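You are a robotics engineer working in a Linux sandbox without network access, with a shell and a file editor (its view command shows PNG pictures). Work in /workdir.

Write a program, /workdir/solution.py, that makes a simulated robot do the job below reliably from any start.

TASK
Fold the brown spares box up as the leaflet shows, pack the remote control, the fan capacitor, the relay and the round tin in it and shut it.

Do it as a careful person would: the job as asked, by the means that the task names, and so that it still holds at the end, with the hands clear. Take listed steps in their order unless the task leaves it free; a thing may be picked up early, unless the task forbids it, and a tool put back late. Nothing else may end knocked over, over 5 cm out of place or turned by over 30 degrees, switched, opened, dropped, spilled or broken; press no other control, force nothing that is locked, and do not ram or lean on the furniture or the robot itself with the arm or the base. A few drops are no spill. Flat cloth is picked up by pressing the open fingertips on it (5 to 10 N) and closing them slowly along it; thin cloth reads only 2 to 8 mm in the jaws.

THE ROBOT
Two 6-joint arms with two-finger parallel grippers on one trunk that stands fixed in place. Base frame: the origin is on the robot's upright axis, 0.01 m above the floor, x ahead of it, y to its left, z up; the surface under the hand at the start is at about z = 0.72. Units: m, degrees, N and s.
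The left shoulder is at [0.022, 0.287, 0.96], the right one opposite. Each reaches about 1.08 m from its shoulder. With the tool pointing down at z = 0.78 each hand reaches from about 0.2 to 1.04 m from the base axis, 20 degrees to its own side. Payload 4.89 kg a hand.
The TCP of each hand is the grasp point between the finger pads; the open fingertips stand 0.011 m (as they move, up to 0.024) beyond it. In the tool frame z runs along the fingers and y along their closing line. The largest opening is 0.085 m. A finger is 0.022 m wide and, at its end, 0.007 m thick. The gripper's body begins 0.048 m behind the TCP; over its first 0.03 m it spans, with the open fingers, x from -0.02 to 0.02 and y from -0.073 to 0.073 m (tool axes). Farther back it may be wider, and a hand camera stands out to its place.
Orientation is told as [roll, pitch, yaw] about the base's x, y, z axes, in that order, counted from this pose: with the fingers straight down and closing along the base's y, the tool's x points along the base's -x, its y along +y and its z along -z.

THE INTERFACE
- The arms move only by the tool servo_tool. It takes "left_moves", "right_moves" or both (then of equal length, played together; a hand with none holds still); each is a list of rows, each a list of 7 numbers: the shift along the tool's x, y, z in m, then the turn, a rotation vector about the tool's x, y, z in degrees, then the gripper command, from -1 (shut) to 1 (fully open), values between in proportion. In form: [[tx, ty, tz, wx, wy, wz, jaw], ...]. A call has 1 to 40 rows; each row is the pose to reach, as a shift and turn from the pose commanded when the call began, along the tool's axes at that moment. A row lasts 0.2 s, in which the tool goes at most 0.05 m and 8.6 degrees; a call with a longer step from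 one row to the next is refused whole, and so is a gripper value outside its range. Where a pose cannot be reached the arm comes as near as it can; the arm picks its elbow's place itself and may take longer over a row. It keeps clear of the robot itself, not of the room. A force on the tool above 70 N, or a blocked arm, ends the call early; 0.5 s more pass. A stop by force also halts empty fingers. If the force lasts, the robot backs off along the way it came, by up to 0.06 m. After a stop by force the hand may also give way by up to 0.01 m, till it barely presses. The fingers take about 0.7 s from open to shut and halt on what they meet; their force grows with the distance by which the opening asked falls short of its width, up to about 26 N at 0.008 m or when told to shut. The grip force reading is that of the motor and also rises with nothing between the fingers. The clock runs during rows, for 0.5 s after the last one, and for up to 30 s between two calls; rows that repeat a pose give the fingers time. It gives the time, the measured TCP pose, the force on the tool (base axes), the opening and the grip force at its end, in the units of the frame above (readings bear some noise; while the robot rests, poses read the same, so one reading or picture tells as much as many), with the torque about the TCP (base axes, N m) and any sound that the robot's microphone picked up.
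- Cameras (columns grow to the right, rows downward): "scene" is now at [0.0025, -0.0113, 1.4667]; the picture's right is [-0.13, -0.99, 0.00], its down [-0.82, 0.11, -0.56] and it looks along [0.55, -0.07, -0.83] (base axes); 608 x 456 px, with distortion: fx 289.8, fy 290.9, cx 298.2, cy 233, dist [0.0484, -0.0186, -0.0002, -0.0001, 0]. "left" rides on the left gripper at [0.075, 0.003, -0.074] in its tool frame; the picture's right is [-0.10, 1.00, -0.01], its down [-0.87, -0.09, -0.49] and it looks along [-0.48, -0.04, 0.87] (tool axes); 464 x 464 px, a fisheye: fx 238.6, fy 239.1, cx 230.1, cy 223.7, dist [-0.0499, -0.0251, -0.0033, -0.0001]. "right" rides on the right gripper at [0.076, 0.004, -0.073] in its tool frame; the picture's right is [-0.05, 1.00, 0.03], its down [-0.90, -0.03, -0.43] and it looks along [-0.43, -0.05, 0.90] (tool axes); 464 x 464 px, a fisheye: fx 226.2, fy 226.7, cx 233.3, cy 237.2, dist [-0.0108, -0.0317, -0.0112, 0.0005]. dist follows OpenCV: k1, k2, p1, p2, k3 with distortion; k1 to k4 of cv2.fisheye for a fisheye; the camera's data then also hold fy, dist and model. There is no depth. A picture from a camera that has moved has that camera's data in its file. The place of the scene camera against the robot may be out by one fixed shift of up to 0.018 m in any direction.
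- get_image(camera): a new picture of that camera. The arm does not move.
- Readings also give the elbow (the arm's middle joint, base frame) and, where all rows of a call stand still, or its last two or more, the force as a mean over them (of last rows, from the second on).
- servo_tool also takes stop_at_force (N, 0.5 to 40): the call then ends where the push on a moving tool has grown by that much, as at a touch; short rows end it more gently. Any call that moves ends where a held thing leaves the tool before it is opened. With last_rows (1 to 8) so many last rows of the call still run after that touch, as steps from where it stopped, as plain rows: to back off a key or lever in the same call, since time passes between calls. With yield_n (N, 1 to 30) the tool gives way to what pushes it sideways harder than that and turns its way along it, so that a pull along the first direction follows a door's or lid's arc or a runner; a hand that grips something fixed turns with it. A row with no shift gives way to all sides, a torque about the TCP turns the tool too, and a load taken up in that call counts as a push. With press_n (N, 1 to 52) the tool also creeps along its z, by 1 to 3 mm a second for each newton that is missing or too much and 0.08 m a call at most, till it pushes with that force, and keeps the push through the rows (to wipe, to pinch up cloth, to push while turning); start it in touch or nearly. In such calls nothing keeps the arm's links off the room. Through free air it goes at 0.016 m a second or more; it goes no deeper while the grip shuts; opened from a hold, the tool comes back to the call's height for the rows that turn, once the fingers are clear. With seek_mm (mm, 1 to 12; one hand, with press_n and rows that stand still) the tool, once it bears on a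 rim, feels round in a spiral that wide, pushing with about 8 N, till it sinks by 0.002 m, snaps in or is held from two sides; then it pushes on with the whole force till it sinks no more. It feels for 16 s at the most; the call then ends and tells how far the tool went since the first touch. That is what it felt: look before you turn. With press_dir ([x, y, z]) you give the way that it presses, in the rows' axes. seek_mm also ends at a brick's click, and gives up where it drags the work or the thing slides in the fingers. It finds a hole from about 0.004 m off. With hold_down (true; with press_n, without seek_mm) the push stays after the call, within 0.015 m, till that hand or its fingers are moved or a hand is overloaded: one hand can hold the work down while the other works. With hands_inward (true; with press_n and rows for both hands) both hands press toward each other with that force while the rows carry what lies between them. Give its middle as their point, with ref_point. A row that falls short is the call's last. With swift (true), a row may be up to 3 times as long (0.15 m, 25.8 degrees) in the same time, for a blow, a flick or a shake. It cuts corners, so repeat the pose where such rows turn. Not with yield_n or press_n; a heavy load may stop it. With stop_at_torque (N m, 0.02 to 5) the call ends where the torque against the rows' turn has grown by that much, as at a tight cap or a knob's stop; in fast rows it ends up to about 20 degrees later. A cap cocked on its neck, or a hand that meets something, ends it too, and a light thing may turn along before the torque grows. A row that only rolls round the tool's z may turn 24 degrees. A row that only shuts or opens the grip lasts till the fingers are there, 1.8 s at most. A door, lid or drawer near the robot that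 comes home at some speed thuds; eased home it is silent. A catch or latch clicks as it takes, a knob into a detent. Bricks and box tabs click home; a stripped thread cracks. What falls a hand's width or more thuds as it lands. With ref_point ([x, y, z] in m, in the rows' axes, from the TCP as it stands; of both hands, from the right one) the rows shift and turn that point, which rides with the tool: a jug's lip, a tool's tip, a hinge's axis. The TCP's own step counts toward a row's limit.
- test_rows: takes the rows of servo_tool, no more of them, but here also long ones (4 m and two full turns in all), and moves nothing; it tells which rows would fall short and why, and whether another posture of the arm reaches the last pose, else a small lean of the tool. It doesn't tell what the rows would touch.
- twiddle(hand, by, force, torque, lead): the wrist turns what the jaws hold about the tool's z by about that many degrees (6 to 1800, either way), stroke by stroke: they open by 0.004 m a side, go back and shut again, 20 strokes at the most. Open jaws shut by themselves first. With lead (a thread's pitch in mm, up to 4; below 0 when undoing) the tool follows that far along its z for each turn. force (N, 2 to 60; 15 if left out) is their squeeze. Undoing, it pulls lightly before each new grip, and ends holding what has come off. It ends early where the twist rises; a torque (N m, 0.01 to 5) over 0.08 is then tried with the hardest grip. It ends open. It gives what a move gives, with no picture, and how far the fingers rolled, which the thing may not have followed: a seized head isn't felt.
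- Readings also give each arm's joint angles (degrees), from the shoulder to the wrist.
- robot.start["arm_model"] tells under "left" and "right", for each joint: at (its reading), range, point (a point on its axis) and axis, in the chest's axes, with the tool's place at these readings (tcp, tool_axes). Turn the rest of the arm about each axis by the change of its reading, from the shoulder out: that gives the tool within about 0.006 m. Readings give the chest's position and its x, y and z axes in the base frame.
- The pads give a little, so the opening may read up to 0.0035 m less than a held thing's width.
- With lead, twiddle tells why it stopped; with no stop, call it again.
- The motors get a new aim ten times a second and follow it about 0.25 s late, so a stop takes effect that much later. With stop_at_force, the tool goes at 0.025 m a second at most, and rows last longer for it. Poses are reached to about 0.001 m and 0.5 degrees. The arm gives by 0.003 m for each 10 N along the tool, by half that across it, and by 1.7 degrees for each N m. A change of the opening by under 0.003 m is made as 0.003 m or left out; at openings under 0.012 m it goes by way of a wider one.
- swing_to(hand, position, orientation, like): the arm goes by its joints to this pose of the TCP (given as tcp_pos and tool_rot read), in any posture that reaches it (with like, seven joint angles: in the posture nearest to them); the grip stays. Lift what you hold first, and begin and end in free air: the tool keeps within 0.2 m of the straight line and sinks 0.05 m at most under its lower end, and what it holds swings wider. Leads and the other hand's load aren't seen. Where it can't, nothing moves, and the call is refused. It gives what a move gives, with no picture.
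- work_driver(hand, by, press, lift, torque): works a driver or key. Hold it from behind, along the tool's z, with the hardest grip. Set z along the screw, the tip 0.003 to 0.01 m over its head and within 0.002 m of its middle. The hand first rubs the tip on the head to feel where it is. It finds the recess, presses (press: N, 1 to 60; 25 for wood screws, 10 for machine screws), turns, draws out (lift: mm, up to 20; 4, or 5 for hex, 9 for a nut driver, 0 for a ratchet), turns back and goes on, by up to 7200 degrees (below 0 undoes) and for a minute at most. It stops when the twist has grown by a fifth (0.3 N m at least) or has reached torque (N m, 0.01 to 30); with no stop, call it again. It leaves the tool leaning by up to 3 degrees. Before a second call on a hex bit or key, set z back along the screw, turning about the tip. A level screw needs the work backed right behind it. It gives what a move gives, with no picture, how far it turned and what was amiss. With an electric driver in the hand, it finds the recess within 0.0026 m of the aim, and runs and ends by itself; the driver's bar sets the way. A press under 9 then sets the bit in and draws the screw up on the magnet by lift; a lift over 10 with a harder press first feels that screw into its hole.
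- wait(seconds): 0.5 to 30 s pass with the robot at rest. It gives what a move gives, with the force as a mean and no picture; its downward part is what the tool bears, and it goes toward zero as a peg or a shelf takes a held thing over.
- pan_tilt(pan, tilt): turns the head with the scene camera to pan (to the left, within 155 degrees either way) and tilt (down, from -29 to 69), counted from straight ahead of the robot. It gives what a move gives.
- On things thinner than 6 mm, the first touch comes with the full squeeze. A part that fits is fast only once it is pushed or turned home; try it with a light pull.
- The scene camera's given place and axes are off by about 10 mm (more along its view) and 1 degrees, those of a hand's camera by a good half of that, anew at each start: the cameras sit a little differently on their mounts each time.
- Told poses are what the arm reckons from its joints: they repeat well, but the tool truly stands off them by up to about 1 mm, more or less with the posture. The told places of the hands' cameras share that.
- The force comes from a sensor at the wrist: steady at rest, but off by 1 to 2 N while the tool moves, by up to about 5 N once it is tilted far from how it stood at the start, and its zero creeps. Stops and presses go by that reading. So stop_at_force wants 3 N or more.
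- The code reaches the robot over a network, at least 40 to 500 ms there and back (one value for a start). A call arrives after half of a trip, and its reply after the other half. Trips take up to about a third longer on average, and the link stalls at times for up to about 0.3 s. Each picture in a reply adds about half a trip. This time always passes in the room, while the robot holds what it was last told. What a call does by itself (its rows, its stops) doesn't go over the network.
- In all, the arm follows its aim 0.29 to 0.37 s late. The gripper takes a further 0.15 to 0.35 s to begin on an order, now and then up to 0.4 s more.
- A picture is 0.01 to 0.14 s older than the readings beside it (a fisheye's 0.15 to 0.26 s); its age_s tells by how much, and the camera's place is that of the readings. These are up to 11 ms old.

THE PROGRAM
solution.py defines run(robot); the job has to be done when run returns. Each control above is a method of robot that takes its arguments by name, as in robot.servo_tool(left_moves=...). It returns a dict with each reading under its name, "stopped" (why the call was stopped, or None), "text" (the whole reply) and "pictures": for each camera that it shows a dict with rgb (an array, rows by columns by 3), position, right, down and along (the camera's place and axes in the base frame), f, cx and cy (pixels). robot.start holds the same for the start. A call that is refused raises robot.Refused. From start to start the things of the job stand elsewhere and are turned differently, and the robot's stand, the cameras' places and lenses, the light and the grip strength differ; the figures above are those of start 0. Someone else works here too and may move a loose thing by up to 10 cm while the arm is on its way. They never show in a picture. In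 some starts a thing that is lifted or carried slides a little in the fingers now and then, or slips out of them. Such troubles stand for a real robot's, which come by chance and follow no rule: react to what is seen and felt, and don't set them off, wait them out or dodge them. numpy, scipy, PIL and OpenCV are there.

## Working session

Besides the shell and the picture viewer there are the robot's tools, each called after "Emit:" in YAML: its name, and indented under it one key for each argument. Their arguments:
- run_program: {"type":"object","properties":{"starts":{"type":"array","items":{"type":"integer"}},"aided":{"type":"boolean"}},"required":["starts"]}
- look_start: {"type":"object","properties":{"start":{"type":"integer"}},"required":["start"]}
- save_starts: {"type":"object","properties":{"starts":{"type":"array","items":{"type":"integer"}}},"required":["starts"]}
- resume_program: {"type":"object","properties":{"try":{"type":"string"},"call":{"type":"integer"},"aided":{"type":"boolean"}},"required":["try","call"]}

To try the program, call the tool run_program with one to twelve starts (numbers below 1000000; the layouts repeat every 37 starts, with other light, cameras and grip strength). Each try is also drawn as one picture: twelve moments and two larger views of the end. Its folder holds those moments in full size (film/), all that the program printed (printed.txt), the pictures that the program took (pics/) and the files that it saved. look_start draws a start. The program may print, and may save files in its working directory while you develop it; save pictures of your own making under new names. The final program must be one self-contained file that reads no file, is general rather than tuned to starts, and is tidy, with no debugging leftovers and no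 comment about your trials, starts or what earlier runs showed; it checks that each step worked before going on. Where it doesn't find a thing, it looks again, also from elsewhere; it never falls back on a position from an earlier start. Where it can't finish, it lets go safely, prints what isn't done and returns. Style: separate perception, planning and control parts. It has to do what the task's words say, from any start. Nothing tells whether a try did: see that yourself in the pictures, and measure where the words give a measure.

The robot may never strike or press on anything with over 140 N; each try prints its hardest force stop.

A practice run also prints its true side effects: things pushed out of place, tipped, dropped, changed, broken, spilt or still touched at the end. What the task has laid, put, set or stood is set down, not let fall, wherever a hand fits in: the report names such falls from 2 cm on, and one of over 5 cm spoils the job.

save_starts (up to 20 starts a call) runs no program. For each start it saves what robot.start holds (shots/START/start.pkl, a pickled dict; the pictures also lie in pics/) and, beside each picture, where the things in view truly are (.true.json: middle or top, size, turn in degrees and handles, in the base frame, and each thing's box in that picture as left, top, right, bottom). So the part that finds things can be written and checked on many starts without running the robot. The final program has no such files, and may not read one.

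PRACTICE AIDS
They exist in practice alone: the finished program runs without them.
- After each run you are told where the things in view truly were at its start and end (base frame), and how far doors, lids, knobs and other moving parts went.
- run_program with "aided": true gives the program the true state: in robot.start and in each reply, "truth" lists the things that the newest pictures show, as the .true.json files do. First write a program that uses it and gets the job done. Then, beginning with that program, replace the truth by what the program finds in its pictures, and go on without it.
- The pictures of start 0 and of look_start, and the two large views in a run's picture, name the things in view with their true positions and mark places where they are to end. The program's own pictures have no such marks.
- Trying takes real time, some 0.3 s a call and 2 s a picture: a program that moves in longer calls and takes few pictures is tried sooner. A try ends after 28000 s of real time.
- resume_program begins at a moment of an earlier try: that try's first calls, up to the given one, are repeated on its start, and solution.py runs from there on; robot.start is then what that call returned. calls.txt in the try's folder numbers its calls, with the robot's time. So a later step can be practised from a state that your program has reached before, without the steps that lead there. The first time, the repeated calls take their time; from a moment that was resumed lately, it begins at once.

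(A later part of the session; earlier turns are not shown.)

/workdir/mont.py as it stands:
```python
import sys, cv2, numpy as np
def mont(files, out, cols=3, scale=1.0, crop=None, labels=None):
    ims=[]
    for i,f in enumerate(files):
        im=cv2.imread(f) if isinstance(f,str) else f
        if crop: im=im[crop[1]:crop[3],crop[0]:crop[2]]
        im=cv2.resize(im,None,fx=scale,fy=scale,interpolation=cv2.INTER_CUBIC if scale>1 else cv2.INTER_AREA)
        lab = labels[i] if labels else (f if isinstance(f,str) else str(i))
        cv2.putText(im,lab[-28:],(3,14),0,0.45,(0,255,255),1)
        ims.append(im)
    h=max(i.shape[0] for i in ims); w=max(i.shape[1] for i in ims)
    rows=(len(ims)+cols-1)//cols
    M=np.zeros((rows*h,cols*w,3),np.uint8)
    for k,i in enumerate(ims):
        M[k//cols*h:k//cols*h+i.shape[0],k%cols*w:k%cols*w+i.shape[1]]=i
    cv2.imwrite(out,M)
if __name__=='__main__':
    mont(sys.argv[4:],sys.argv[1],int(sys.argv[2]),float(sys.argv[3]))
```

View /workdir/v/a.png

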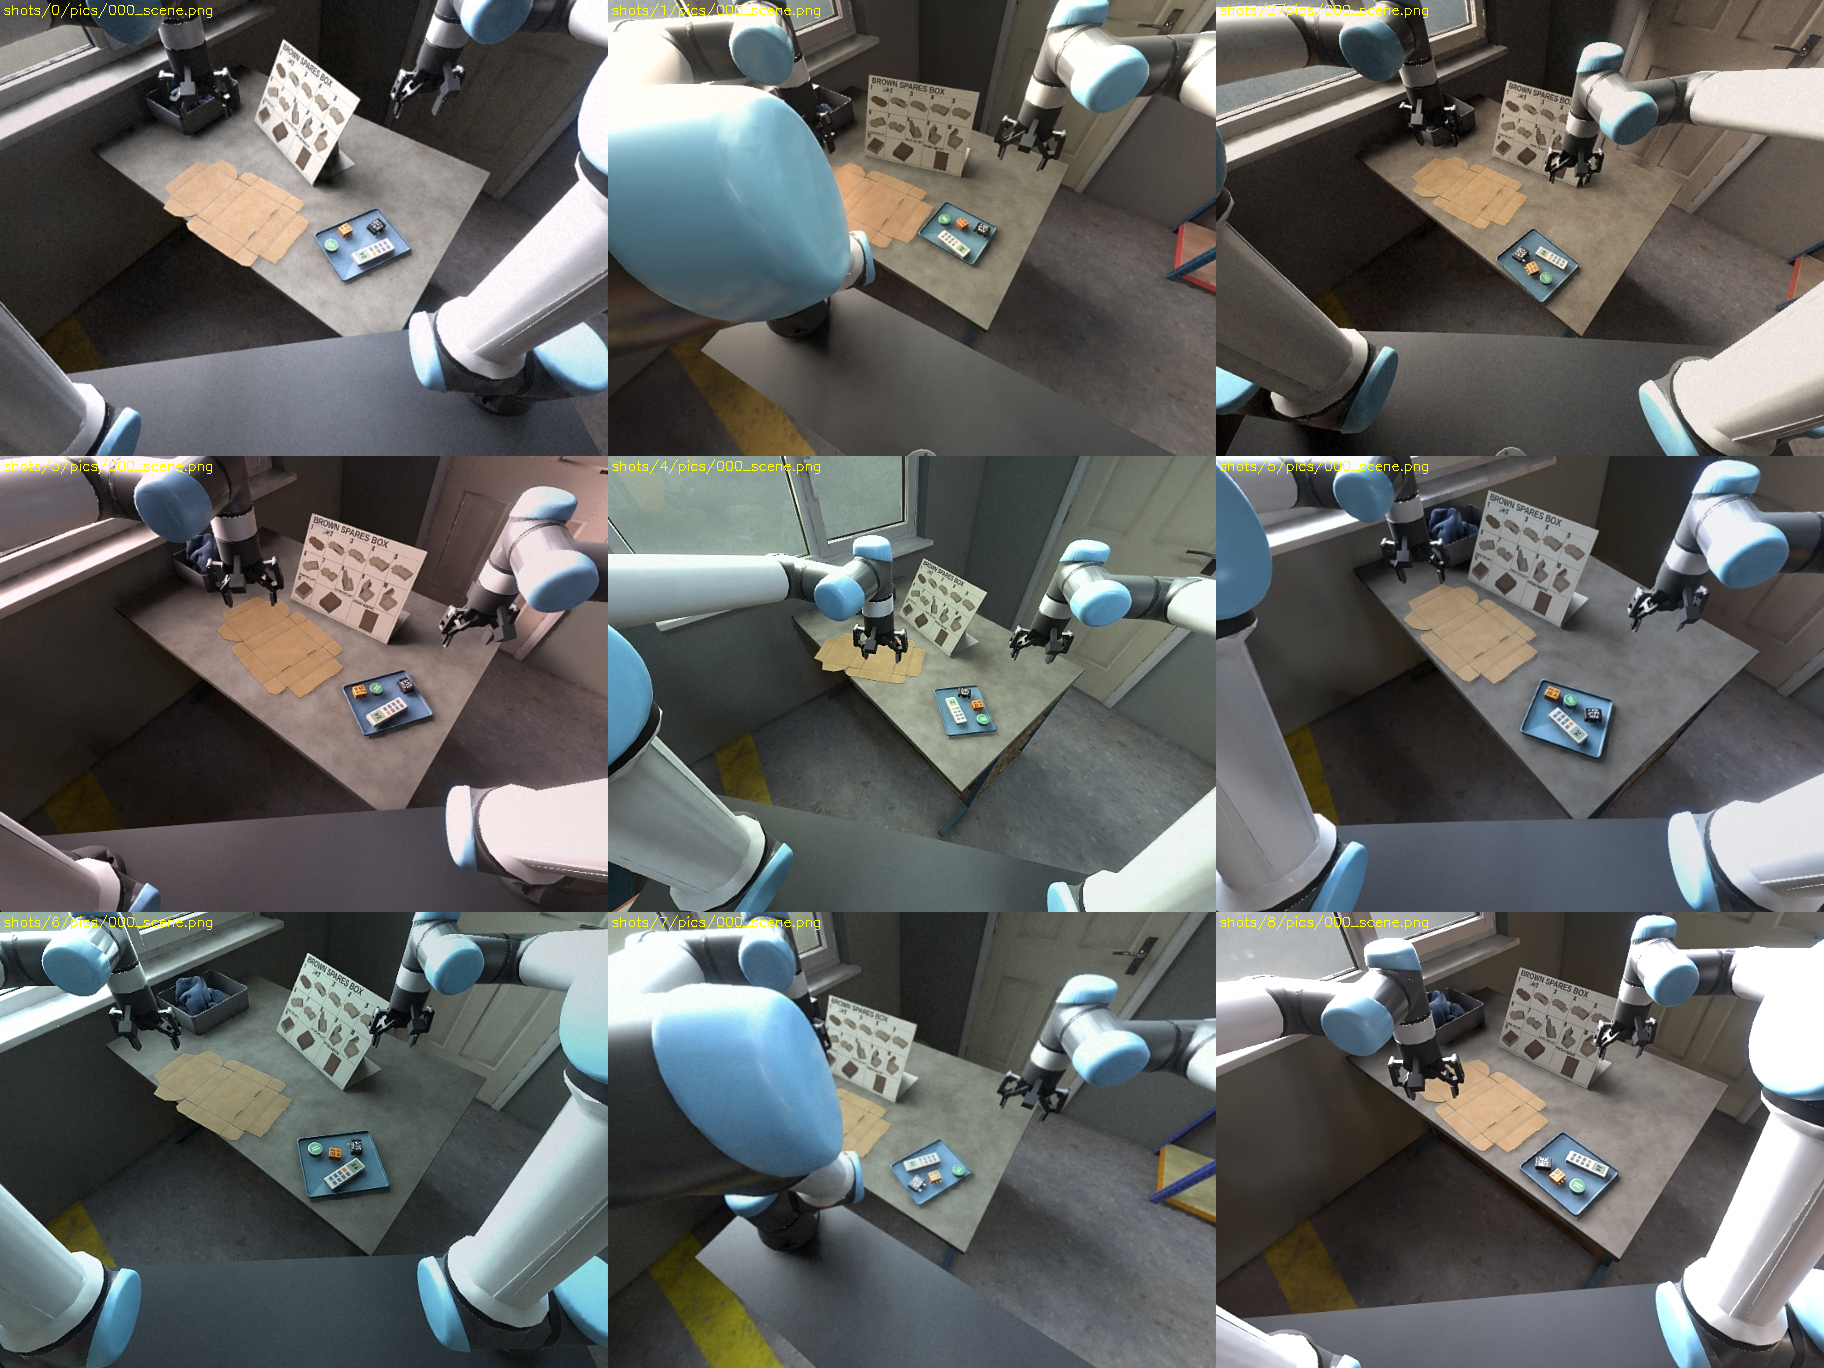

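View /workdir/v/b.png

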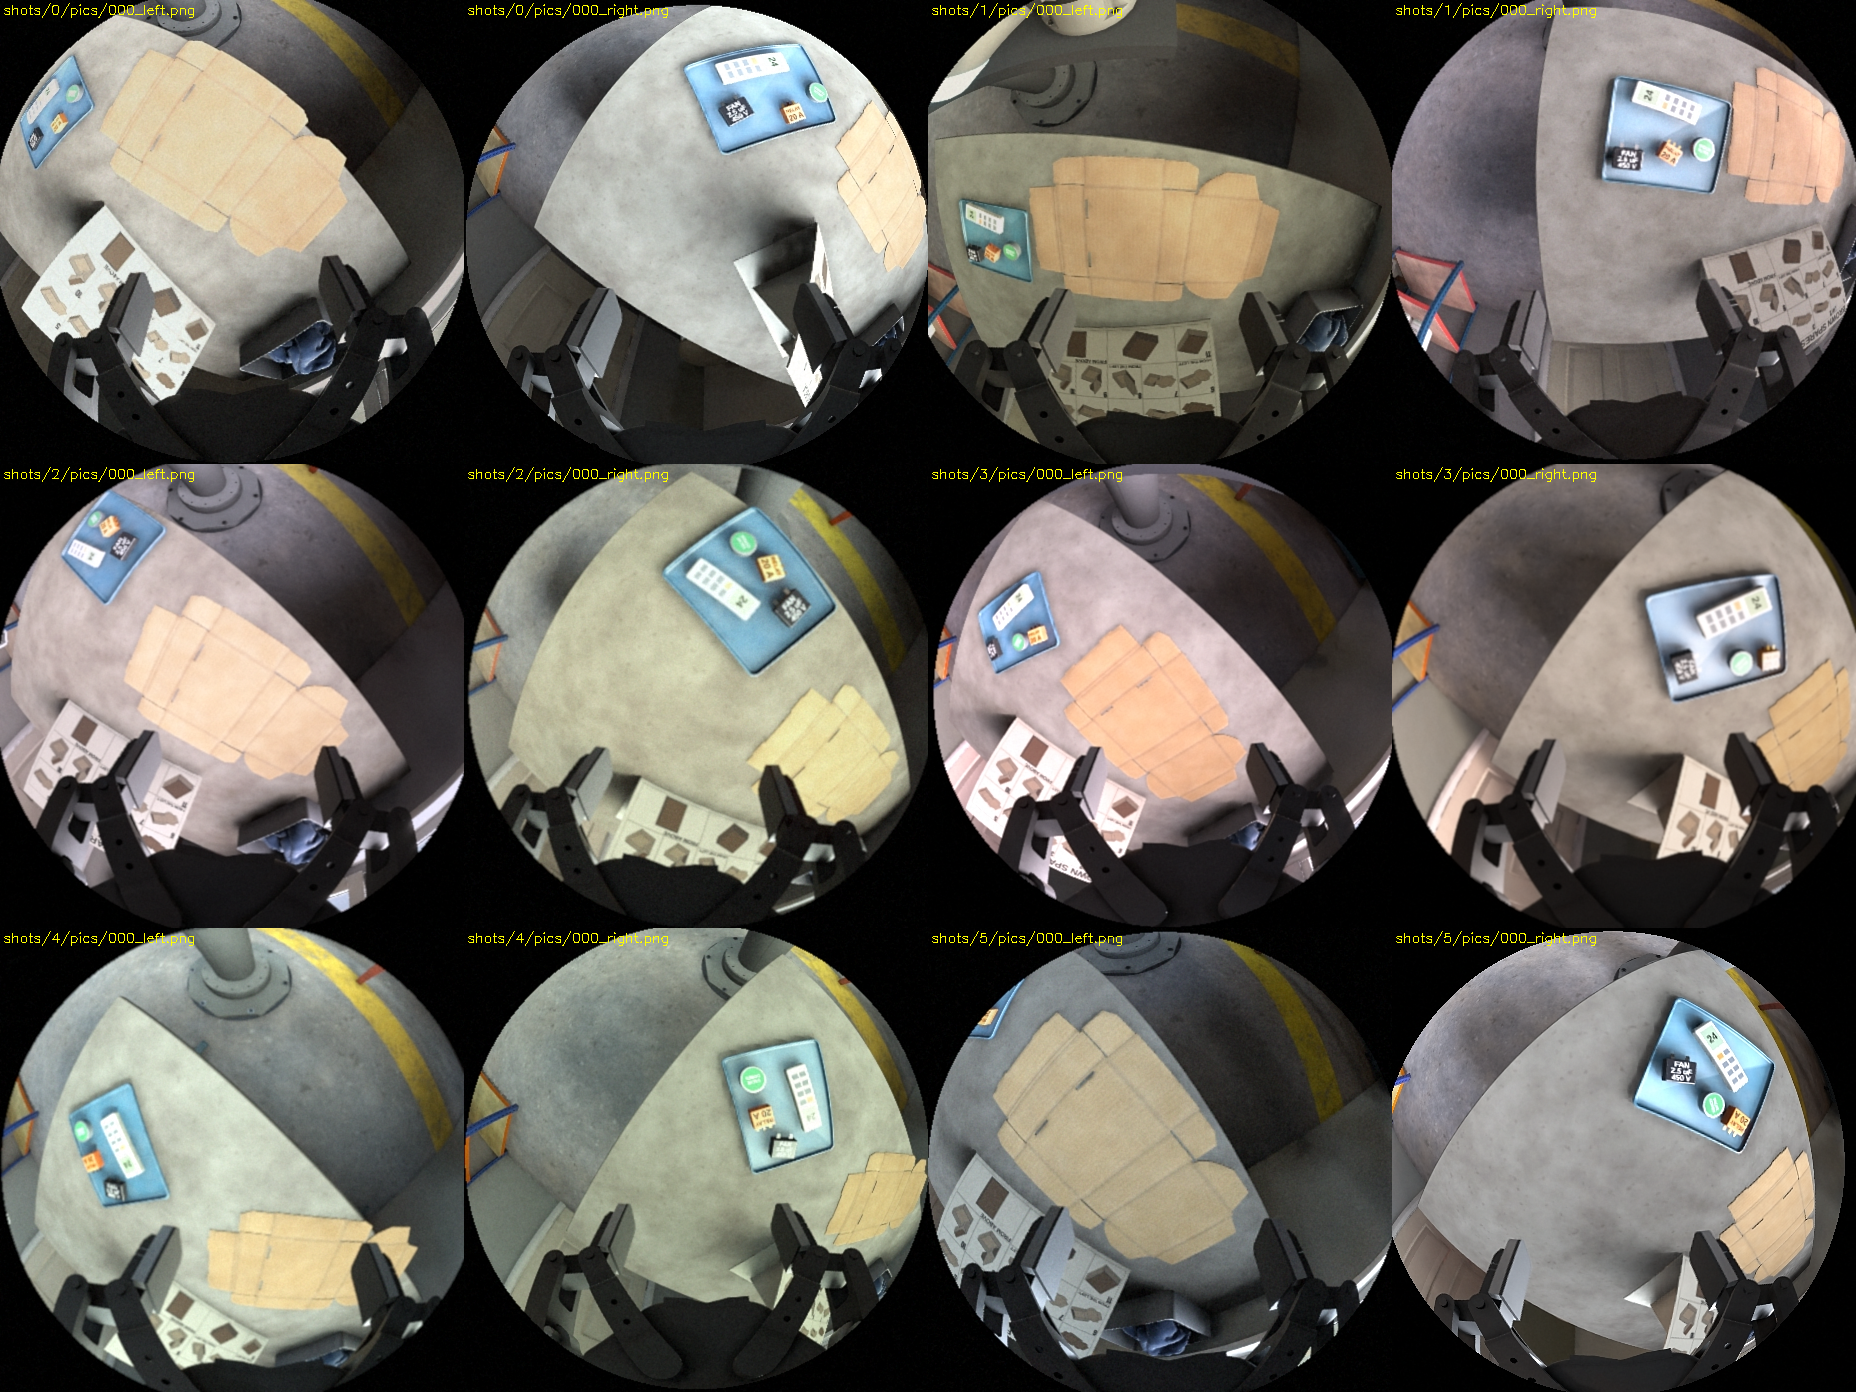

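```bash
cd /workdir; cat > tr.py <<'E'
import json,pickle,numpy as np
def truth(s):
    T={}
    for c in ('scene','left','right'):
        for t in json.load(open(f'shots/{s}/pics/000_{c}.true.json'))['things']: T[t['name']]=t
    return T
def start(s): return pickle.load(open(f'shots/{s}/start.pkl','rb'))
E
python3 - <<'E'
from tr import *
from collections import defaultdict
P=defaultdict(list)
names=defaultdict(int)
for s in range(37):
    T=truth(s)
    for n in T: names[n]+=1
    b=T['brown spares box']; tr=T.get('blue picking tray',{})
    d=start(s)
    print(s,b['centre'],b['size'],b['yaw'],'tray',tr.get('centre'),tr.get('yaw'),len(T),d['head pan, tilt'],d['left_tcp_pos'],d['right_tcp_pos'])
    a=np.radians(b['yaw']); R=np.array([[np.cos(a),np.sin(a),0],[-np.sin(a),np.cos(a),0],[0,0,1]])
    for n,t in T.items():
        if 'pivot' in t and 'spares' in n:
            P[n].append(np.r_[R@(np.array(t['centre'])-b['centre']),R@(np.array(t['pivot'])-b['centre']),R@t['axis'],t['shut_open'],R@(np.array(t['handles'][0])-b['centre']) if 'handles' in t else [0,0,0]])
np.set_printoptions(precision=4,suppress=True,linewidth=200)
for n,v in P.items(): print(n,len(v),np.mean(v,0))
print(dict(names))
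for n in ['remote control','fan capacitor','relay','round tin','blue picking tray']:
    print(n,[truth(s)[n]['size'] for s in range(0,37,3) if n in truth(s)], set(truth(s)[n]['tilt'] for s in range(37) if n in truth(s)))
E
python3 mont.py v/a.png 4 0.75 shots/{9,10,11,12,13,14,15,16,17,18,19,20,21,22,23,24}/pics/000_scene.png
python3 mont.py v/b.png 4 0.75 shots/{25,26,27,28,29,30,31,32,33,34,35,36}/pics/000_scene.png
```

```text
0 [0.591, 0.076, 0.722] [0.193, 0.143, 0.003] -42.0 tray [0.443, -0.261, 0.726] -160.0 16 [-7.2, 56.2] [0.619, 0.1212, 1.0581] [0.5978, -0.3725, 1.0466]
1 [0.484, 0.466, 0.731] [0.193, 0.143, 0.003] -2.0 tray [0.505, 0.161, 0.736] 172.0 16 [26.8, 52.8] [0.372, 0.5285, 1.0502] [0.5575, 0.0559, 1.0361]
2 [0.725, 0.167, 0.731] [0.193, 0.143, 0.003] -29.0 tray [0.409, -0.067, 0.736] -44.0 16 [2.7, 54.5] [0.6045, 0.2294, 1.0468] [0.5428, -0.1378, 0.9811]
3 [0.702, 0.052, 0.729] [0.193, 0.143, 0.003] -53.0 tray [0.474, -0.238, 0.734] -166.0 16 [-4.9, 52.9] [0.5507, 0.1053, 1.0541] [0.4699, -0.3726, 0.9831]
4 [0.845, 0.256, 0.732] [0.193, 0.143, 0.003] -2.0 tray [0.61, -0.111, 0.736] 108.0 13 [10.3, 48.1] [0.5348, 0.166, 1.0129] [0.6278, -0.2583, 0.9965]
5 [0.746, 0.113, 0.722] [0.193, 0.143, 0.003] -48.0 tray [0.438, -0.141, 0.727] 158.0 16 [-0.8, 53.0] [0.686, 0.2244, 0.9817] [0.5197, -0.3126, 0.9705]
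6 [0.706, 0.164, 0.724] [0.193, 0.143, 0.003] -34.0 tray [0.433, -0.169, 0.729] -174.0 16 [-3.1, 54.9] [0.633, 0.3024, 0.9907] [0.6407, -0.2994, 0.981]
7 [0.446, 0.588, 0.736] [0.193, 0.143, 0.003] -2.0 tray [0.427, 0.185, 0.74] 64.0 16 [32.1, 53.3] [0.3914, 0.5585, 1.0718] [0.5603, 0.0153, 0.9917]
8 [0.759, 0.044, 0.736] [0.193, 0.143, 0.003] -50.0 tray [0.483, -0.171, 0.741] -50.0 16 [-5.3, 50.7] [0.5391, 0.154, 1.0089] [0.6701, -0.3087, 0.9926]
9 [0.771, 0.213, 0.728] [0.193, 0.143, 0.003] -34.0 tray [0.516, -0.022, 0.733] -51.0 16 [4.4, 43.7] [0.5807, 0.3961, 1.0341] [0.5332, -0.1733, 0.9909]
10 [0.705, 0.037, 0.729] [0.193, 0.143, 0.003] -46.0 tray [0.546, -0.274, 0.734] 115.0 16 [-4.6, 51.2] [0.5454, 0.1318, 1.0307] [0.5387, -0.4701, 1.05]
11 [0.444, 0.523, 0.735] [0.193, 0.143, 0.003] 15.0 tray [0.425, 0.091, 0.739] -54.0 16 [32.6, 56.0] [0.5089, 0.5639, 0.996] [0.5602, 0.0202, 0.9835]
12 [0.796, 0.081, 0.725] [0.193, 0.143, 0.003] -22.0 tray [0.513, -0.129, 0.729] 160.0 16 [-16.1, 45.0] [0.6018, 0.2011, 1.0259] [0.6458, -0.3455, 0.9768]
13 [0.783, 0.168, 0.732] [0.193, 0.143, 0.003] -46.0 tray [0.534, -0.131, 0.737] 48.0 16 [-1.1, 49.7] [0.6129, 0.1659, 1.0468] [0.5266, -0.278, 1.0084]
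14 [0.807, 0.118, 0.734] [0.193, 0.143, 0.003] -41.0 tray [0.602, -0.183, 0.739] -42.0 16 [-0.1, 48.1] [0.5969, 0.1844, 1.0139] [0.5425, -0.32, 0.9939]
15 [0.754, 0.177, 0.74] [0.193, 0.143, 0.003] -48.0 tray [0.527, -0.122, 0.744] 46.0 16 [5.9, 51.6] [0.5374, 0.1635, 1.0018] [0.5782, -0.2276, 0.972]
16 [0.762, 0.037, 0.737] [0.193, 0.143, 0.003] -56.0 tray [0.639, -0.286, 0.742] -107.0 16 [-11.0, 46.9] [0.5547, 0.0813, 1.0508] [0.5702, -0.3573, 1.0584]
17 [0.745, 0.088, 0.734] [0.193, 0.143, 0.003] -26.0 tray [0.526, -0.205, 0.739] 139.0 16 [-7.6, 50.1] [0.6246, 0.1513, 1.0034] [0.5558, -0.2637, 1.0191]
18 [0.371, 0.468, 0.733] [0.193, 0.143, 0.003] -19.0 tray None None 16 [36.4, 58.2] [0.5004, 0.5399, 1.0066] [0.5589, 0.0398, 1.0542]
19 [0.644, 0.209, 0.734] [0.193, 0.143, 0.003] 12.0 tray [0.709, -0.162, 0.738] 90.0 16 [1.9, 49.1] [0.5322, 0.1766, 1.0309] [0.6373, -0.3114, 0.9765]
20 [0.512, 0.456, 0.736] [0.193, 0.143, 0.003] -9.0 tray None None 16 [17.9, 39.0] [0.5268, 0.4615, 1.0401] [0.5558, -0.0716, 1.0681]
21 [0.67, 0.173, 0.736] [0.193, 0.143, 0.003] -44.0 tray [0.48, -0.162, 0.741] -13.0 16 [2.4, 53.3] [0.5393, 0.1528, 1.0351] [0.6194, -0.273, 0.9904]
22 [0.463, 0.501, 0.738] [0.193, 0.143, 0.003] -21.0 tray [0.547, 0.155, 0.742] -111.0 16 [35.9, 52.1] [0.5125, 0.5354, 1.0443] [0.5613, 0.012, 1.0314]
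23 [0.733, 0.051, 0.725] [0.193, 0.143, 0.003] -39.0 tray None None 16 [-6.4, 49.7] [0.6208, 0.0548, 0.9839] [0.4929, -0.4248, 1.0607]
24 [0.756, 0.2, 0.739] [0.193, 0.143, 0.003] -48.0 tray [0.518, -0.092, 0.743] -24.0 16 [1.3, 50.1] [0.5779, 0.2235, 0.9883] [0.6493, -0.2291, 0.9747]
25 [0.766, 0.051, 0.726] [0.193, 0.143, 0.003] -35.0 tray [0.567, -0.202, 0.73] -50.0 16 [-0.9, 50.6] [0.6133, 0.1521, 1.0051] [0.5149, -0.328, 0.9643]
26 [0.527, 0.258, 0.733] [0.193, 0.143, 0.003] -8.0 tray [0.621, -0.207, 0.737] -30.0 16 [3.0, 53.2] [0.5912, 0.1628, 1.0302] [0.6215, -0.3273, 1.0198]
27 [0.642, 0.061, 0.73] [0.193, 0.143, 0.003] -20.0 tray [0.403, -0.19, 0.735] -43.0 16 [-2.7, 55.7] [0.5338, 0.1705, 0.965] [0.4934, -0.2659, 0.9949]
28 [0.765, 0.179, 0.735] [0.193, 0.143, 0.003] -45.0 tray [0.522, -0.104, 0.739] 54.0 16 [0.6, 49.6] [0.5403, 0.2929, 1.049] [0.606, -0.3033, 1.0507]
29 [0.753, -0.035, 0.738] [0.193, 0.143, 0.003] -46.0 tray [0.557, -0.272, 0.742] 143.0 16 [-11.0, 49.2] [0.6421, 0.0774, 1.0118] [0.4901, -0.4217, 1.0095]
30 [0.758, 0.235, 0.732] [0.193, 0.143, 0.003] -35.0 tray [0.511, -0.078, 0.736] -130.0 16 [3.5, 50.3] [0.5778, 0.306, 1.0202] [0.6383, -0.2065, 1.0088]
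31 [0.682, -0.024, 0.733] [0.193, 0.143, 0.003] -38.0 tray [0.553, -0.339, 0.738] -124.0 16 [-18.0, 50.7] [0.5603, -0.0022, 1.046] [0.5328, -0.4785, 1.0108]
32 [0.705, 0.04, 0.729] [0.193, 0.143, 0.003] -6.0 tray [0.447, -0.176, 0.734] -137.0 16 [-7.9, 53.8] [0.6618, 0.2084, 1.0266] [0.4856, -0.3598, 1.0542]
33 [0.507, 0.468, 0.74] [0.193, 0.143, 0.003] 1.0 tray [0.458, 0.17, 0.745] -101.0 16 [32.8, 54.3] [0.4338, 0.656, 1.0625] [0.4667, 0.0855, 1.0013]
34 [0.68, -0.073, 0.723] [0.193, 0.143, 0.003] -26.0 tray [0.394, -0.297, 0.728] 22.0 16 [-11.0, 54.6] [0.4735, -0.0296, 1.0057] [0.5802, -0.5025, 0.9701]
35 [0.694, 0.153, 0.725] [0.193, 0.143, 0.003] -23.0 tray [0.53, -0.179, 0.73] 122.0 16 [2.6, 51.1] [0.536, 0.1633, 0.9961] [0.6469, -0.3278, 0.9991]
36 [0.785, 0.169, 0.722] [0.193, 0.143, 0.003] -9.0 tray [0.595, -0.077, 0.726] 37.0 16 [9.0, 50.3] [0.6545, 0.2255, 0.9835] [0.6075, -0.2363, 0.9768]
brown spares box back wall 36 [ 0.      0.0983  0.     -0.0001  0.0716  0.      1.0001 -0.0006  0.     90.      0.      0.      0.      0.    ]
brown spares box left back ear 35 [-0.123   0.0977  0.     -0.1237  0.0681  0.      1.0003 -0.0008  0.     90.      0.     -0.1124  0.1203  0.    ]
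brown spares box left side 34 [-0.1232  0.      0.     -0.0965  0.0001  0.      0.0007  1.0001  0.     90.      0.      0.      0.      0.    ]
brown spares box lid 19 [ 0.      0.1912  0.     -0.0001  0.1246  0.      1.0008  0.0002  0.     90.      0.      0.      0.      0.    ]
brown spares box right back ear 8 [ 0.1228  0.0976  0.      0.1239  0.0682  0.      1.0004  0.      0.     90.      0.      0.1187  0.1202  0.    ]
brown spares box right side 14 [ 0.123  -0.0001  0.      0.0964 -0.0001  0.     -0.0011 -0.9997  0.     90.      0.      0.      0.      0.    ]
brown spares box front wall 34 [-0.0002 -0.0983  0.     -0.0002 -0.0715  0.     -0.9998  0.0003  0.     90.      0.      0.      0.      0.    ]
brown spares box left lid wing 23 [-0.1119  0.1945  0.     -0.092   0.1914  0.      0.0003  1.0007  0.     90.      0.     -0.129   0.2072  0.    ]
brown spares box wall top 34 [-0.0002 -0.1281  0.     -0.0001 -0.1246  0.     -0.9998  0.0004  0.     90.      0.      0.      0.      0.    ]
brown spares box left front ear 31 [-0.1232 -0.0974  0.     -0.1239 -0.0681  0.     -1.0001  0.0002  0.     90.      0.     -0.1127 -0.1201  0.    ]
brown spares box inner wall 31 [-0.0002 -0.1575  0.     -0.0001 -0.1313  0.     -0.9998  0.0002  0.     90.      0.     -0.0001 -0.1758  0.    ]
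brown spares box right front ear 19 [ 0.1229 -0.0975  0.      0.1237 -0.0683  0.     -0.9994  0.0018  0.     90.      0.      0.1185 -0.1205  0.    ]
brown spares box lid flap 4 [ 0.0001  0.2796  0.      0.0001  0.2579  0.      1.003  -0.0013  0.     90.      0.      0.0003  0.2945  0.    ]
brown spares box right lid wing 5 [ 0.1119  0.1944  0.      0.0917  0.1914  0.     -0.001  -1.0005  0.     90.      0.      0.1289  0.2071  0.    ]
{'brown spares box': 37, 'remote control': 37, 'brown spares box inside': 37, 'fan capacitor': 37, 'relay': 37, 'round tin': 37, 'brown spares box back wall': 36, 'brown spares box left back ear': 35, 'brown spares box left side': 34, 'brown spares box lid': 19, 'brown spares box right back ear': 8, 'brown spares box right side': 14, 'brown spares box front wall': 34, 'blue picking tray': 34, 'brown spares box left lid wing': 23, 'brown spares box wall top': 34, 'brown spares box left front ear': 31, 'brown spares box inner wall': 31, 'brown spares box right front ear': 19, 'brown spares box lid flap': 4, 'brown spares box right lid wing': 5, 'box leaflet': 6}
remote control [[0.041, 0.124, 0.018], [0.04, 0.121, 0.018], [0.04, 0.121, 0.018], [0.039, 0.117, 0.019], [0.039, 0.117, 0.018], [0.036, 0.109, 0.019], [0.038, 0.115, 0.017], [0.039, 0.117, 0.019], [0.036, 0.109, 0.019], [0.039, 0.119, 0.018], [0.04, 0.12, 0.017], [0.036, 0.109, 0.018], [0.036, 0.109, 0.018]] {0}
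fan capacitor [[0.048, 0.043, 0.019], [0.046, 0.041, 0.02], [0.045, 0.04, 0.02], [0.05, 0.045, 0.019], [0.047, 0.042, 0.019], [0.048, 0.043, 0.019], [0.049, 0.044, 0.019], [0.05, 0.045, 0.019], [0.046, 0.041, 0.021], [0.048, 0.043, 0.02], [0.045, 0.04, 0.019], [0.048, 0.043, 0.019], [0.046, 0.041, 0.019]] {0}
relay [[0.033, 0.036, 0.022], [0.034, 0.037, 0.021], [0.033, 0.036, 0.021], [0.034, 0.037, 0.021], [0.035, 0.038, 0.021], [0.034, 0.037, 0.02], [0.036, 0.039, 0.022], [0.032, 0.035, 0.022], [0.036, 0.039, 0.02], [0.033, 0.036, 0.021], [0.032, 0.035, 0.021], [0.034, 0.037, 0.021], [0.034, 0.037, 0.022]] {0}
round tin [[0.04, 0.04, 0.019], [0.04, 0.04, 0.017], [0.043, 0.043, 0.019], [0.037, 0.037, 0.019], [0.039, 0.039, 0.018], [0.041, 0.041, 0.018], [0.044, 0.044, 0.019], [0.04, 0.04, 0.019], [0.044, 0.044, 0.019], [0.042, 0.042, 0.019], [0.042, 0.042, 0.019], [0.04, 0.04, 0.018], [0.042, 0.042, 0.018]] {0}
blue picking tray [[0.174, 0.236, 0.012], [0.173, 0.215, 0.012], [0.192, 0.228, 0.013], [0.193, 0.233, 0.013], [0.194, 0.206, 0.012], [0.178, 0.221, 0.012], [0.176, 0.208, 0.012], [0.178, 0.216, 0.011], [0.173, 0.211, 0.012], [0.178, 0.204, 0.013], [0.193, 0.222, 0.012], [0.179, 0.228, 0.012]] {0}
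```

View /workdir/v/a.png

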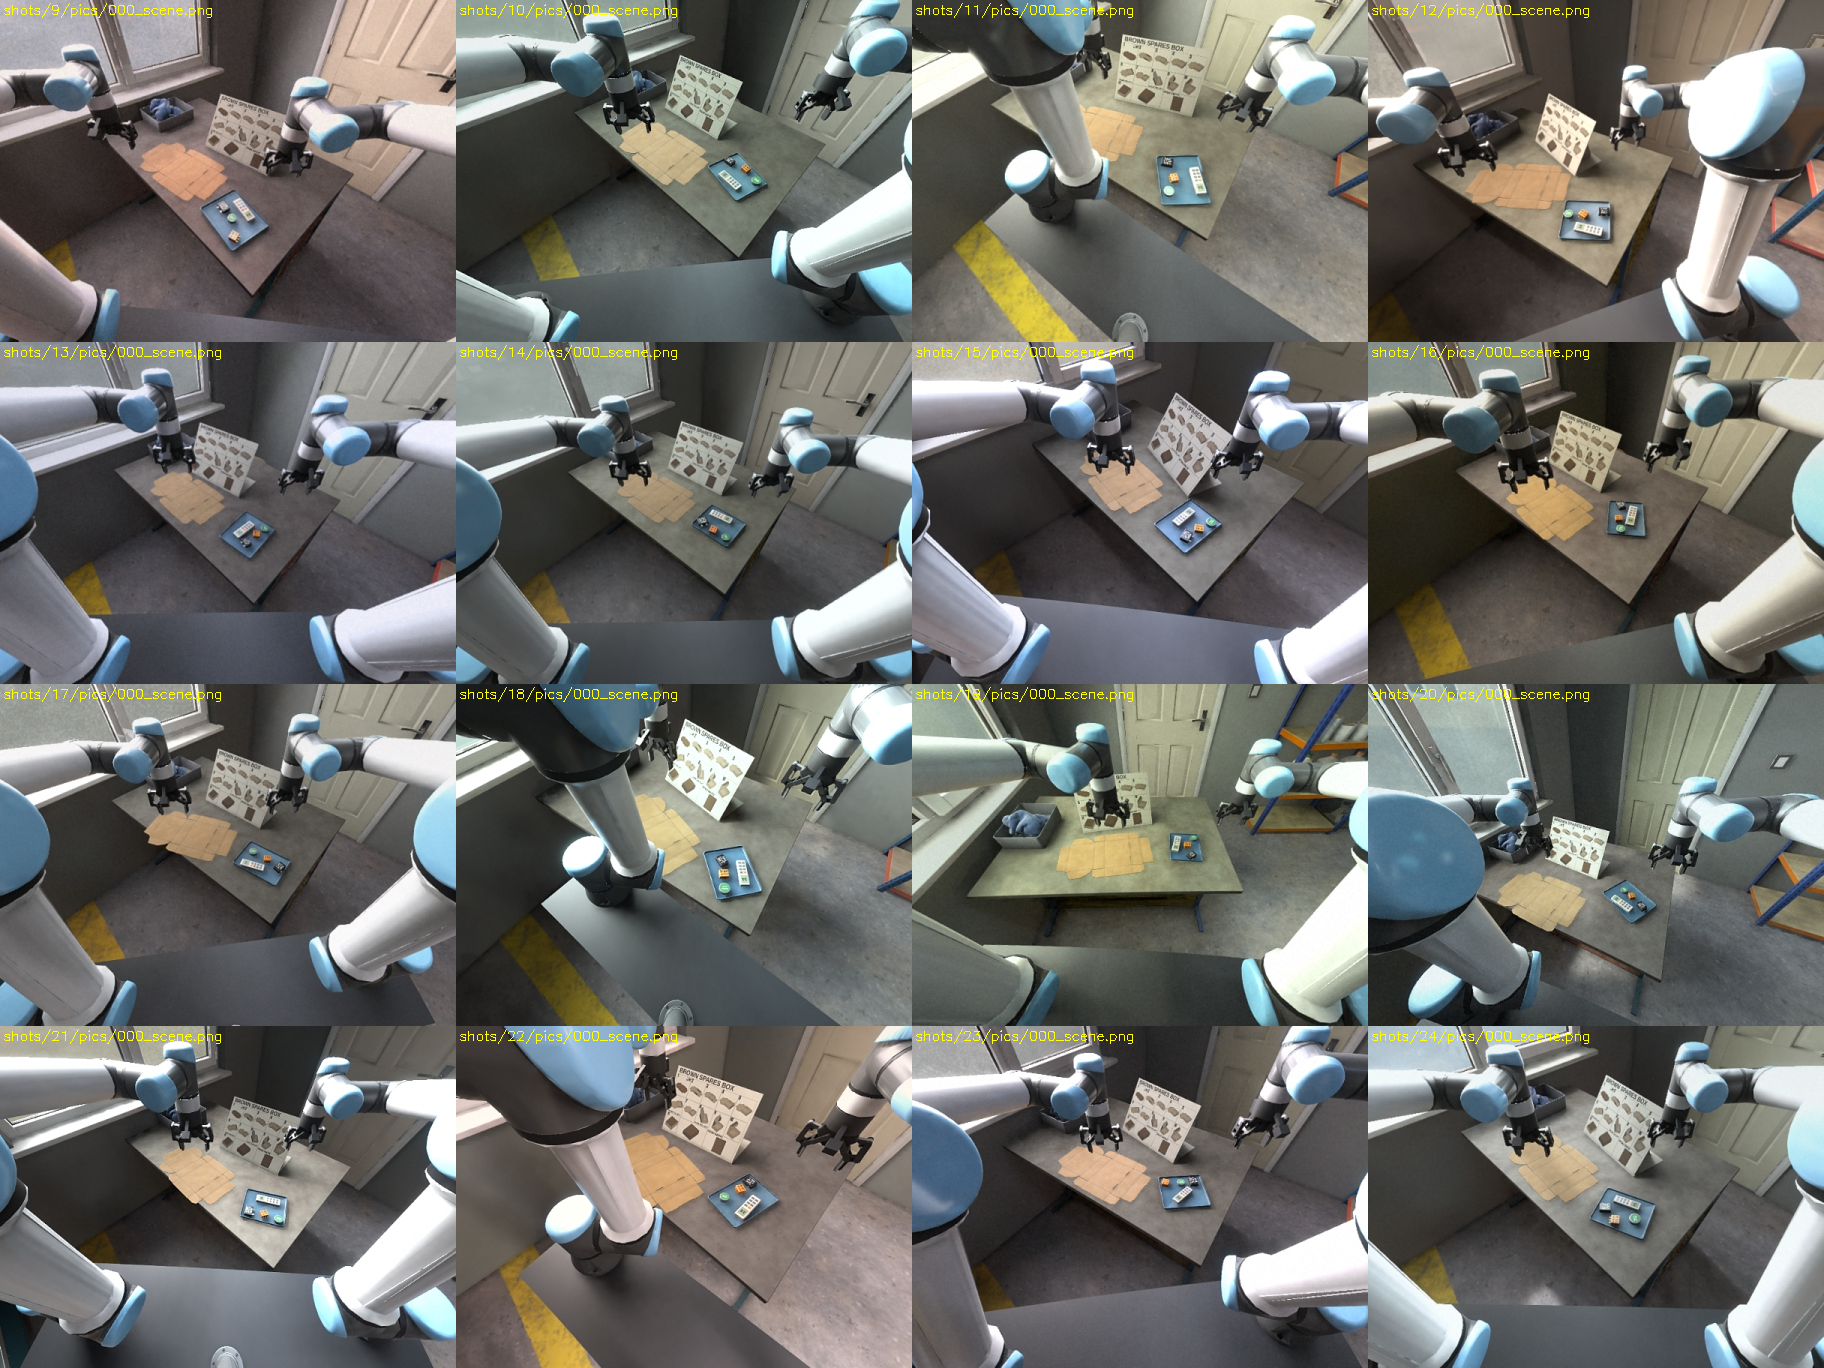

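View /workdir/v/b.png

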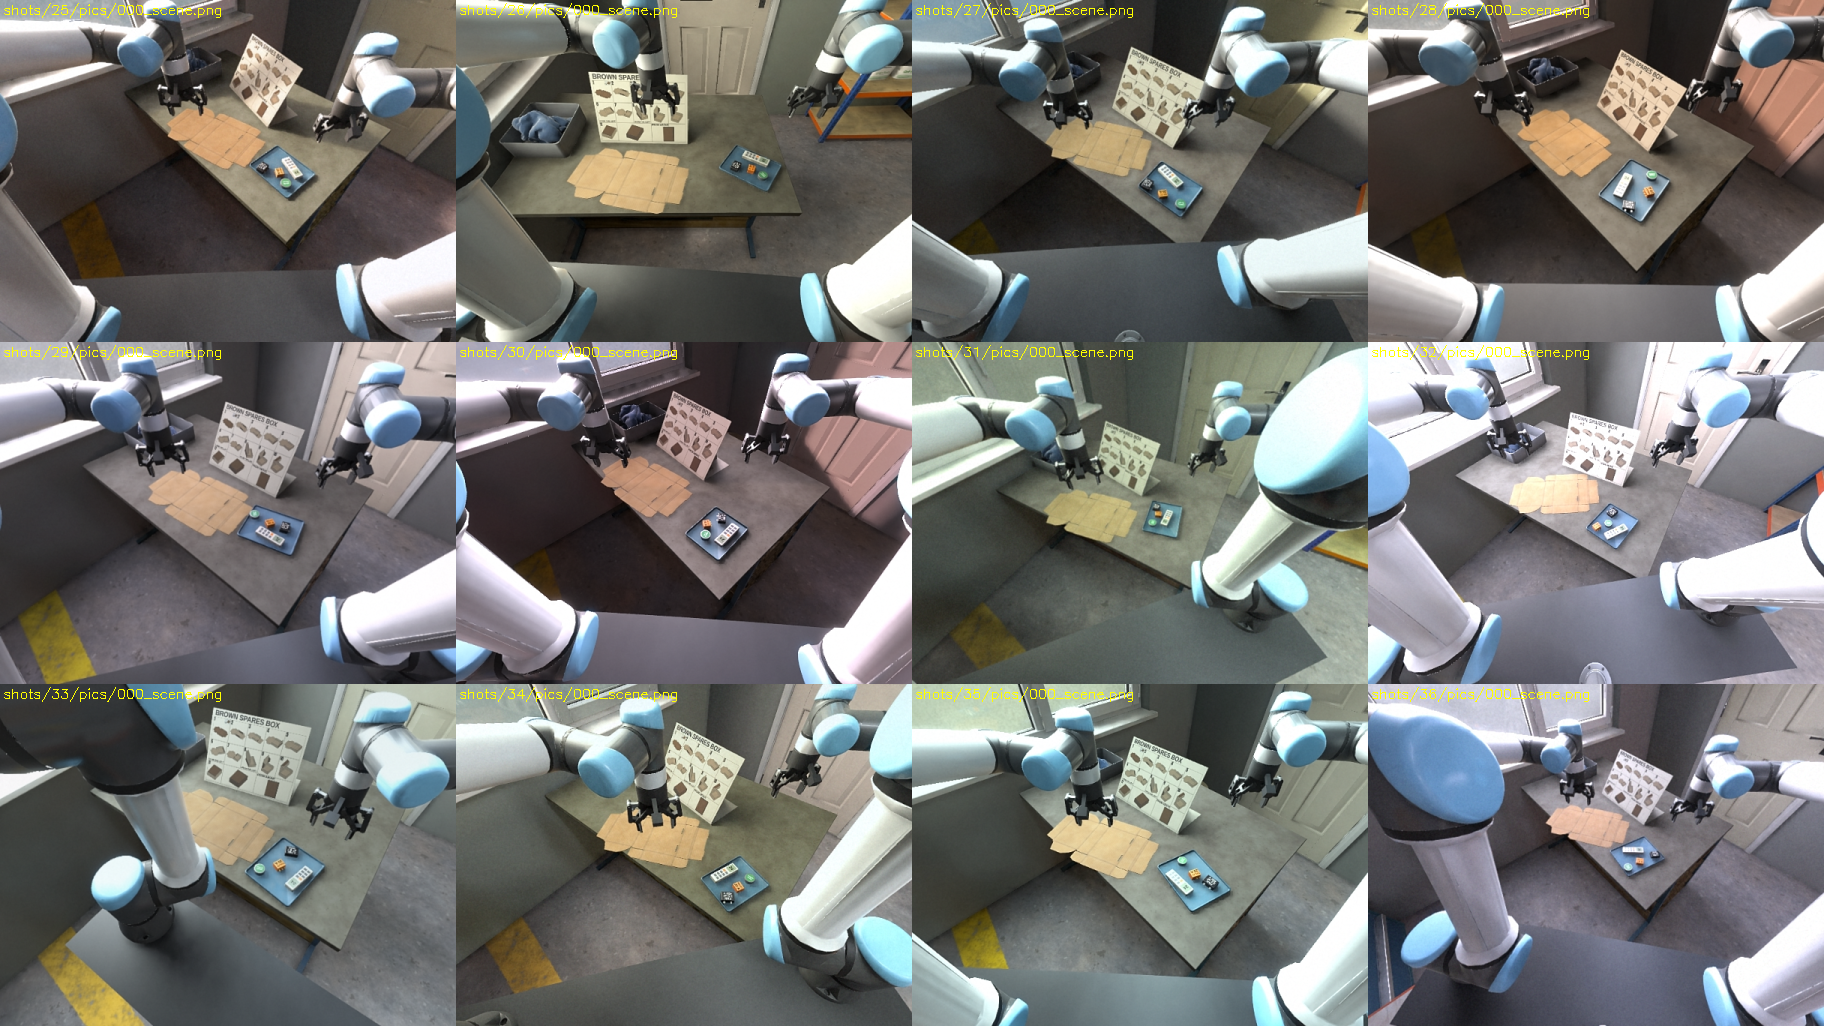

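```bash
cd /workdir; python3 - <<'E'
from tr import *
for s in range(37):
    T=truth(s)
    if 'box leaflet' in T: print(s,T['box leaflet'], T['brown spares box']['centre'],T['brown spares box']['yaw'])
E
```

```text
15 {'name': 'box leaflet', 'centre': [0.915, -0.098, 0.871], 'size': [0.42, 0.193, 0.265], 'yaw': -148.0, 'tilt': 0, 'foot_top_z': [0.738, 1.003], 'box': [185, 266, 355, 445]} [0.754, 0.177, 0.74] -48.0
18 {'name': 'box leaflet', 'centre': [0.758, 0.492, 0.864], 'size': [0.42, 0.193, 0.265], 'yaw': -101.0, 'tilt': 0, 'foot_top_z': [0.732, 0.997], 'box': [300, 209, 465, 391]} [0.371, 0.468, 0.733] -19.0
21 {'name': 'box leaflet', 'centre': [0.901, -0.137, 0.868], 'size': [0.42, 0.193, 0.265], 'yaw': -124.0, 'tilt': 0, 'foot_top_z': [0.735, 1.0], 'box': [211, 241, 442, 453]} [0.67, 0.173, 0.736] -44.0
24 {'name': 'box leaflet', 'centre': [0.94, -0.099, 0.87], 'size': [0.42, 0.193, 0.265], 'yaw': -144.0, 'tilt': 0, 'foot_top_z': [0.737, 1.003], 'box': [187, 261, 369, 448]} [0.756, 0.2, 0.739] -48.0
26 {'name': 'box leaflet', 'centre': [0.835, 0.298, 0.864], 'size': [0.42, 0.193, 0.265], 'yaw': -88.0, 'tilt': 0, 'foot_top_z': [0.732, 0.997], 'box': [350, 251, 469, 421]} [0.527, 0.258, 0.733] -8.0
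28 {'name': 'box leaflet', 'centre': [0.946, -0.134, 0.866], 'size': [0.42, 0.193, 0.265], 'yaw': -145.0, 'tilt': 0, 'foot_top_z': [0.733, 0.998], 'box': [230, 253, 351, 432]} [0.765, 0.179, 0.735] -45.0
```

Emit:
look_start:
  start: 19

```text
clock: 0.0
left_tcp_pos: [0.5322, 0.1766, 1.0309]
left_tool_rot: [-0.1, -0.1, 0.1]
left_ft_force: [0.0, 0.0, 0.0]
left_torque: [0.0, 0.0, 0.0]
left_grip_width: 0.0851
left_finger_force: 0.1
left_joint angles: [12.7, 5.1, 0.0, 101.3, 106.4, 90.0, 12.7]
left_elbow: [0.0953, 0.4051, 1.3831]
right_tcp_pos: [0.6373, -0.3114, 0.9765]
right_tool_rot: [0.0, 0.0, 0.0]
right_ft_force: [0.0, 0.0, 0.0]
right_torque: [0.0, 0.0, 0.0]
right_grip_width: 0.0851
right_finger_force: 0.0
right_joint angles: [-2.5, 15.0, 0.0, 97.7, 112.8, 90.0, -2.5]
right_elbow: [0.1709, -0.418, 1.37]
chest position: [-0.0001, 0.0, 0.96]
chest axes: [[1.0, 0.0003, 0.0], [-0.0003, 1.0, 0.0], [0.0, 0.0, 1.0]]
head pan, tilt: [1.9, 49.1]
pictures: runs/003_start19/pics/000_scene.png, runs/003_start19/pics/000_right.png, runs/003_start19/pics/000_left.png
```

```bash
cd /workdir; cat > lib0.py <<'E'
import numpy as np, cv2, pickle
from scipy.spatial.transform import Rotation as Rot, Slerp
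R0=np.diag([-1.,1,-1])
def rpy2R(r): return Rot.from_euler('xyz',r,degrees=True).as_matrix()@R0
def R2rpy(R): return Rot.from_matrix(R@R0.T).as_euler('xyz',degrees=True)
class Arms:
    def __init__(s,robot):
        s.r=robot; s.last=robot.start
        s.cmd={h:s.meas(h) for h in('left','right')}
        s.jaw={h:min(1,s.last[h+'_grip_width']/0.085*2-1) for h in('left','right')}
    def meas(s,h): return np.array(s.last[h+'_tcp_pos']),rpy2R(s.last[h+'_tool_rot'])
    def go(s,h,p,R=None,jaw=None,v=0.04,w=8,hold=1,**kw):
        p0,Ra=s.cmd[h]; R=Ra if R is None else R; p=np.array(p,float)
        if jaw is not None: s.jaw[h]=jaw
        d=Ra.T@(p-p0); rv=Rot.from_matrix(Ra.T@R).as_rotvec(degrees=True)
        n=int(min(40-hold,max(1,np.ceil(np.linalg.norm(d)/v),np.ceil(np.linalg.norm(rv)/w))))
        rows=[[*(d*min(1,(i+1)/n)),*(rv*min(1,(i+1)/n)),s.jaw[h]] for i in range(n+hold)]
        rows=[[float(x) for x in r] for r in rows]
        s.last=s.r.servo_tool(**{h+'_moves':rows},**kw)
        s.cmd[h]=(p,R) if not s.last['stopped'] else s.meas(h)
        return s.last
E
cat lib0.py > solution.py; cat >> solution.py <<'E'
def run(robot):
    A=Arms(robot)
    r=A.go('left',[0.62,0.298,0.98],rpy2R([0,-50,0]))
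    print(r['text']); print(r.keys(), r['pictures'].keys())
    r=robot.get_image(camera='left')
    print(r['text']); print(r.keys())
    for z,x in ((0.99,0.735),(0.90,0.70)):
        for y in (0.40,0.30,0.20):
            r=A.go('left',[x,y,z],rpy2R([0,-50,0]))
            print(r['stopped'],r['left_tcp_pos'],r['left_joint angles'])
            robot.get_image(camera='left')
    for y in (0.45,0.3,0.15):
        r=A.go('left',[0.56,y,0.86],rpy2R([0,20,0]))
        print(r['stopped'],r['left_tcp_pos'],r['left_joint angles'])
        robot.get_image(camera='left')
E
```

```text
(no output)
```

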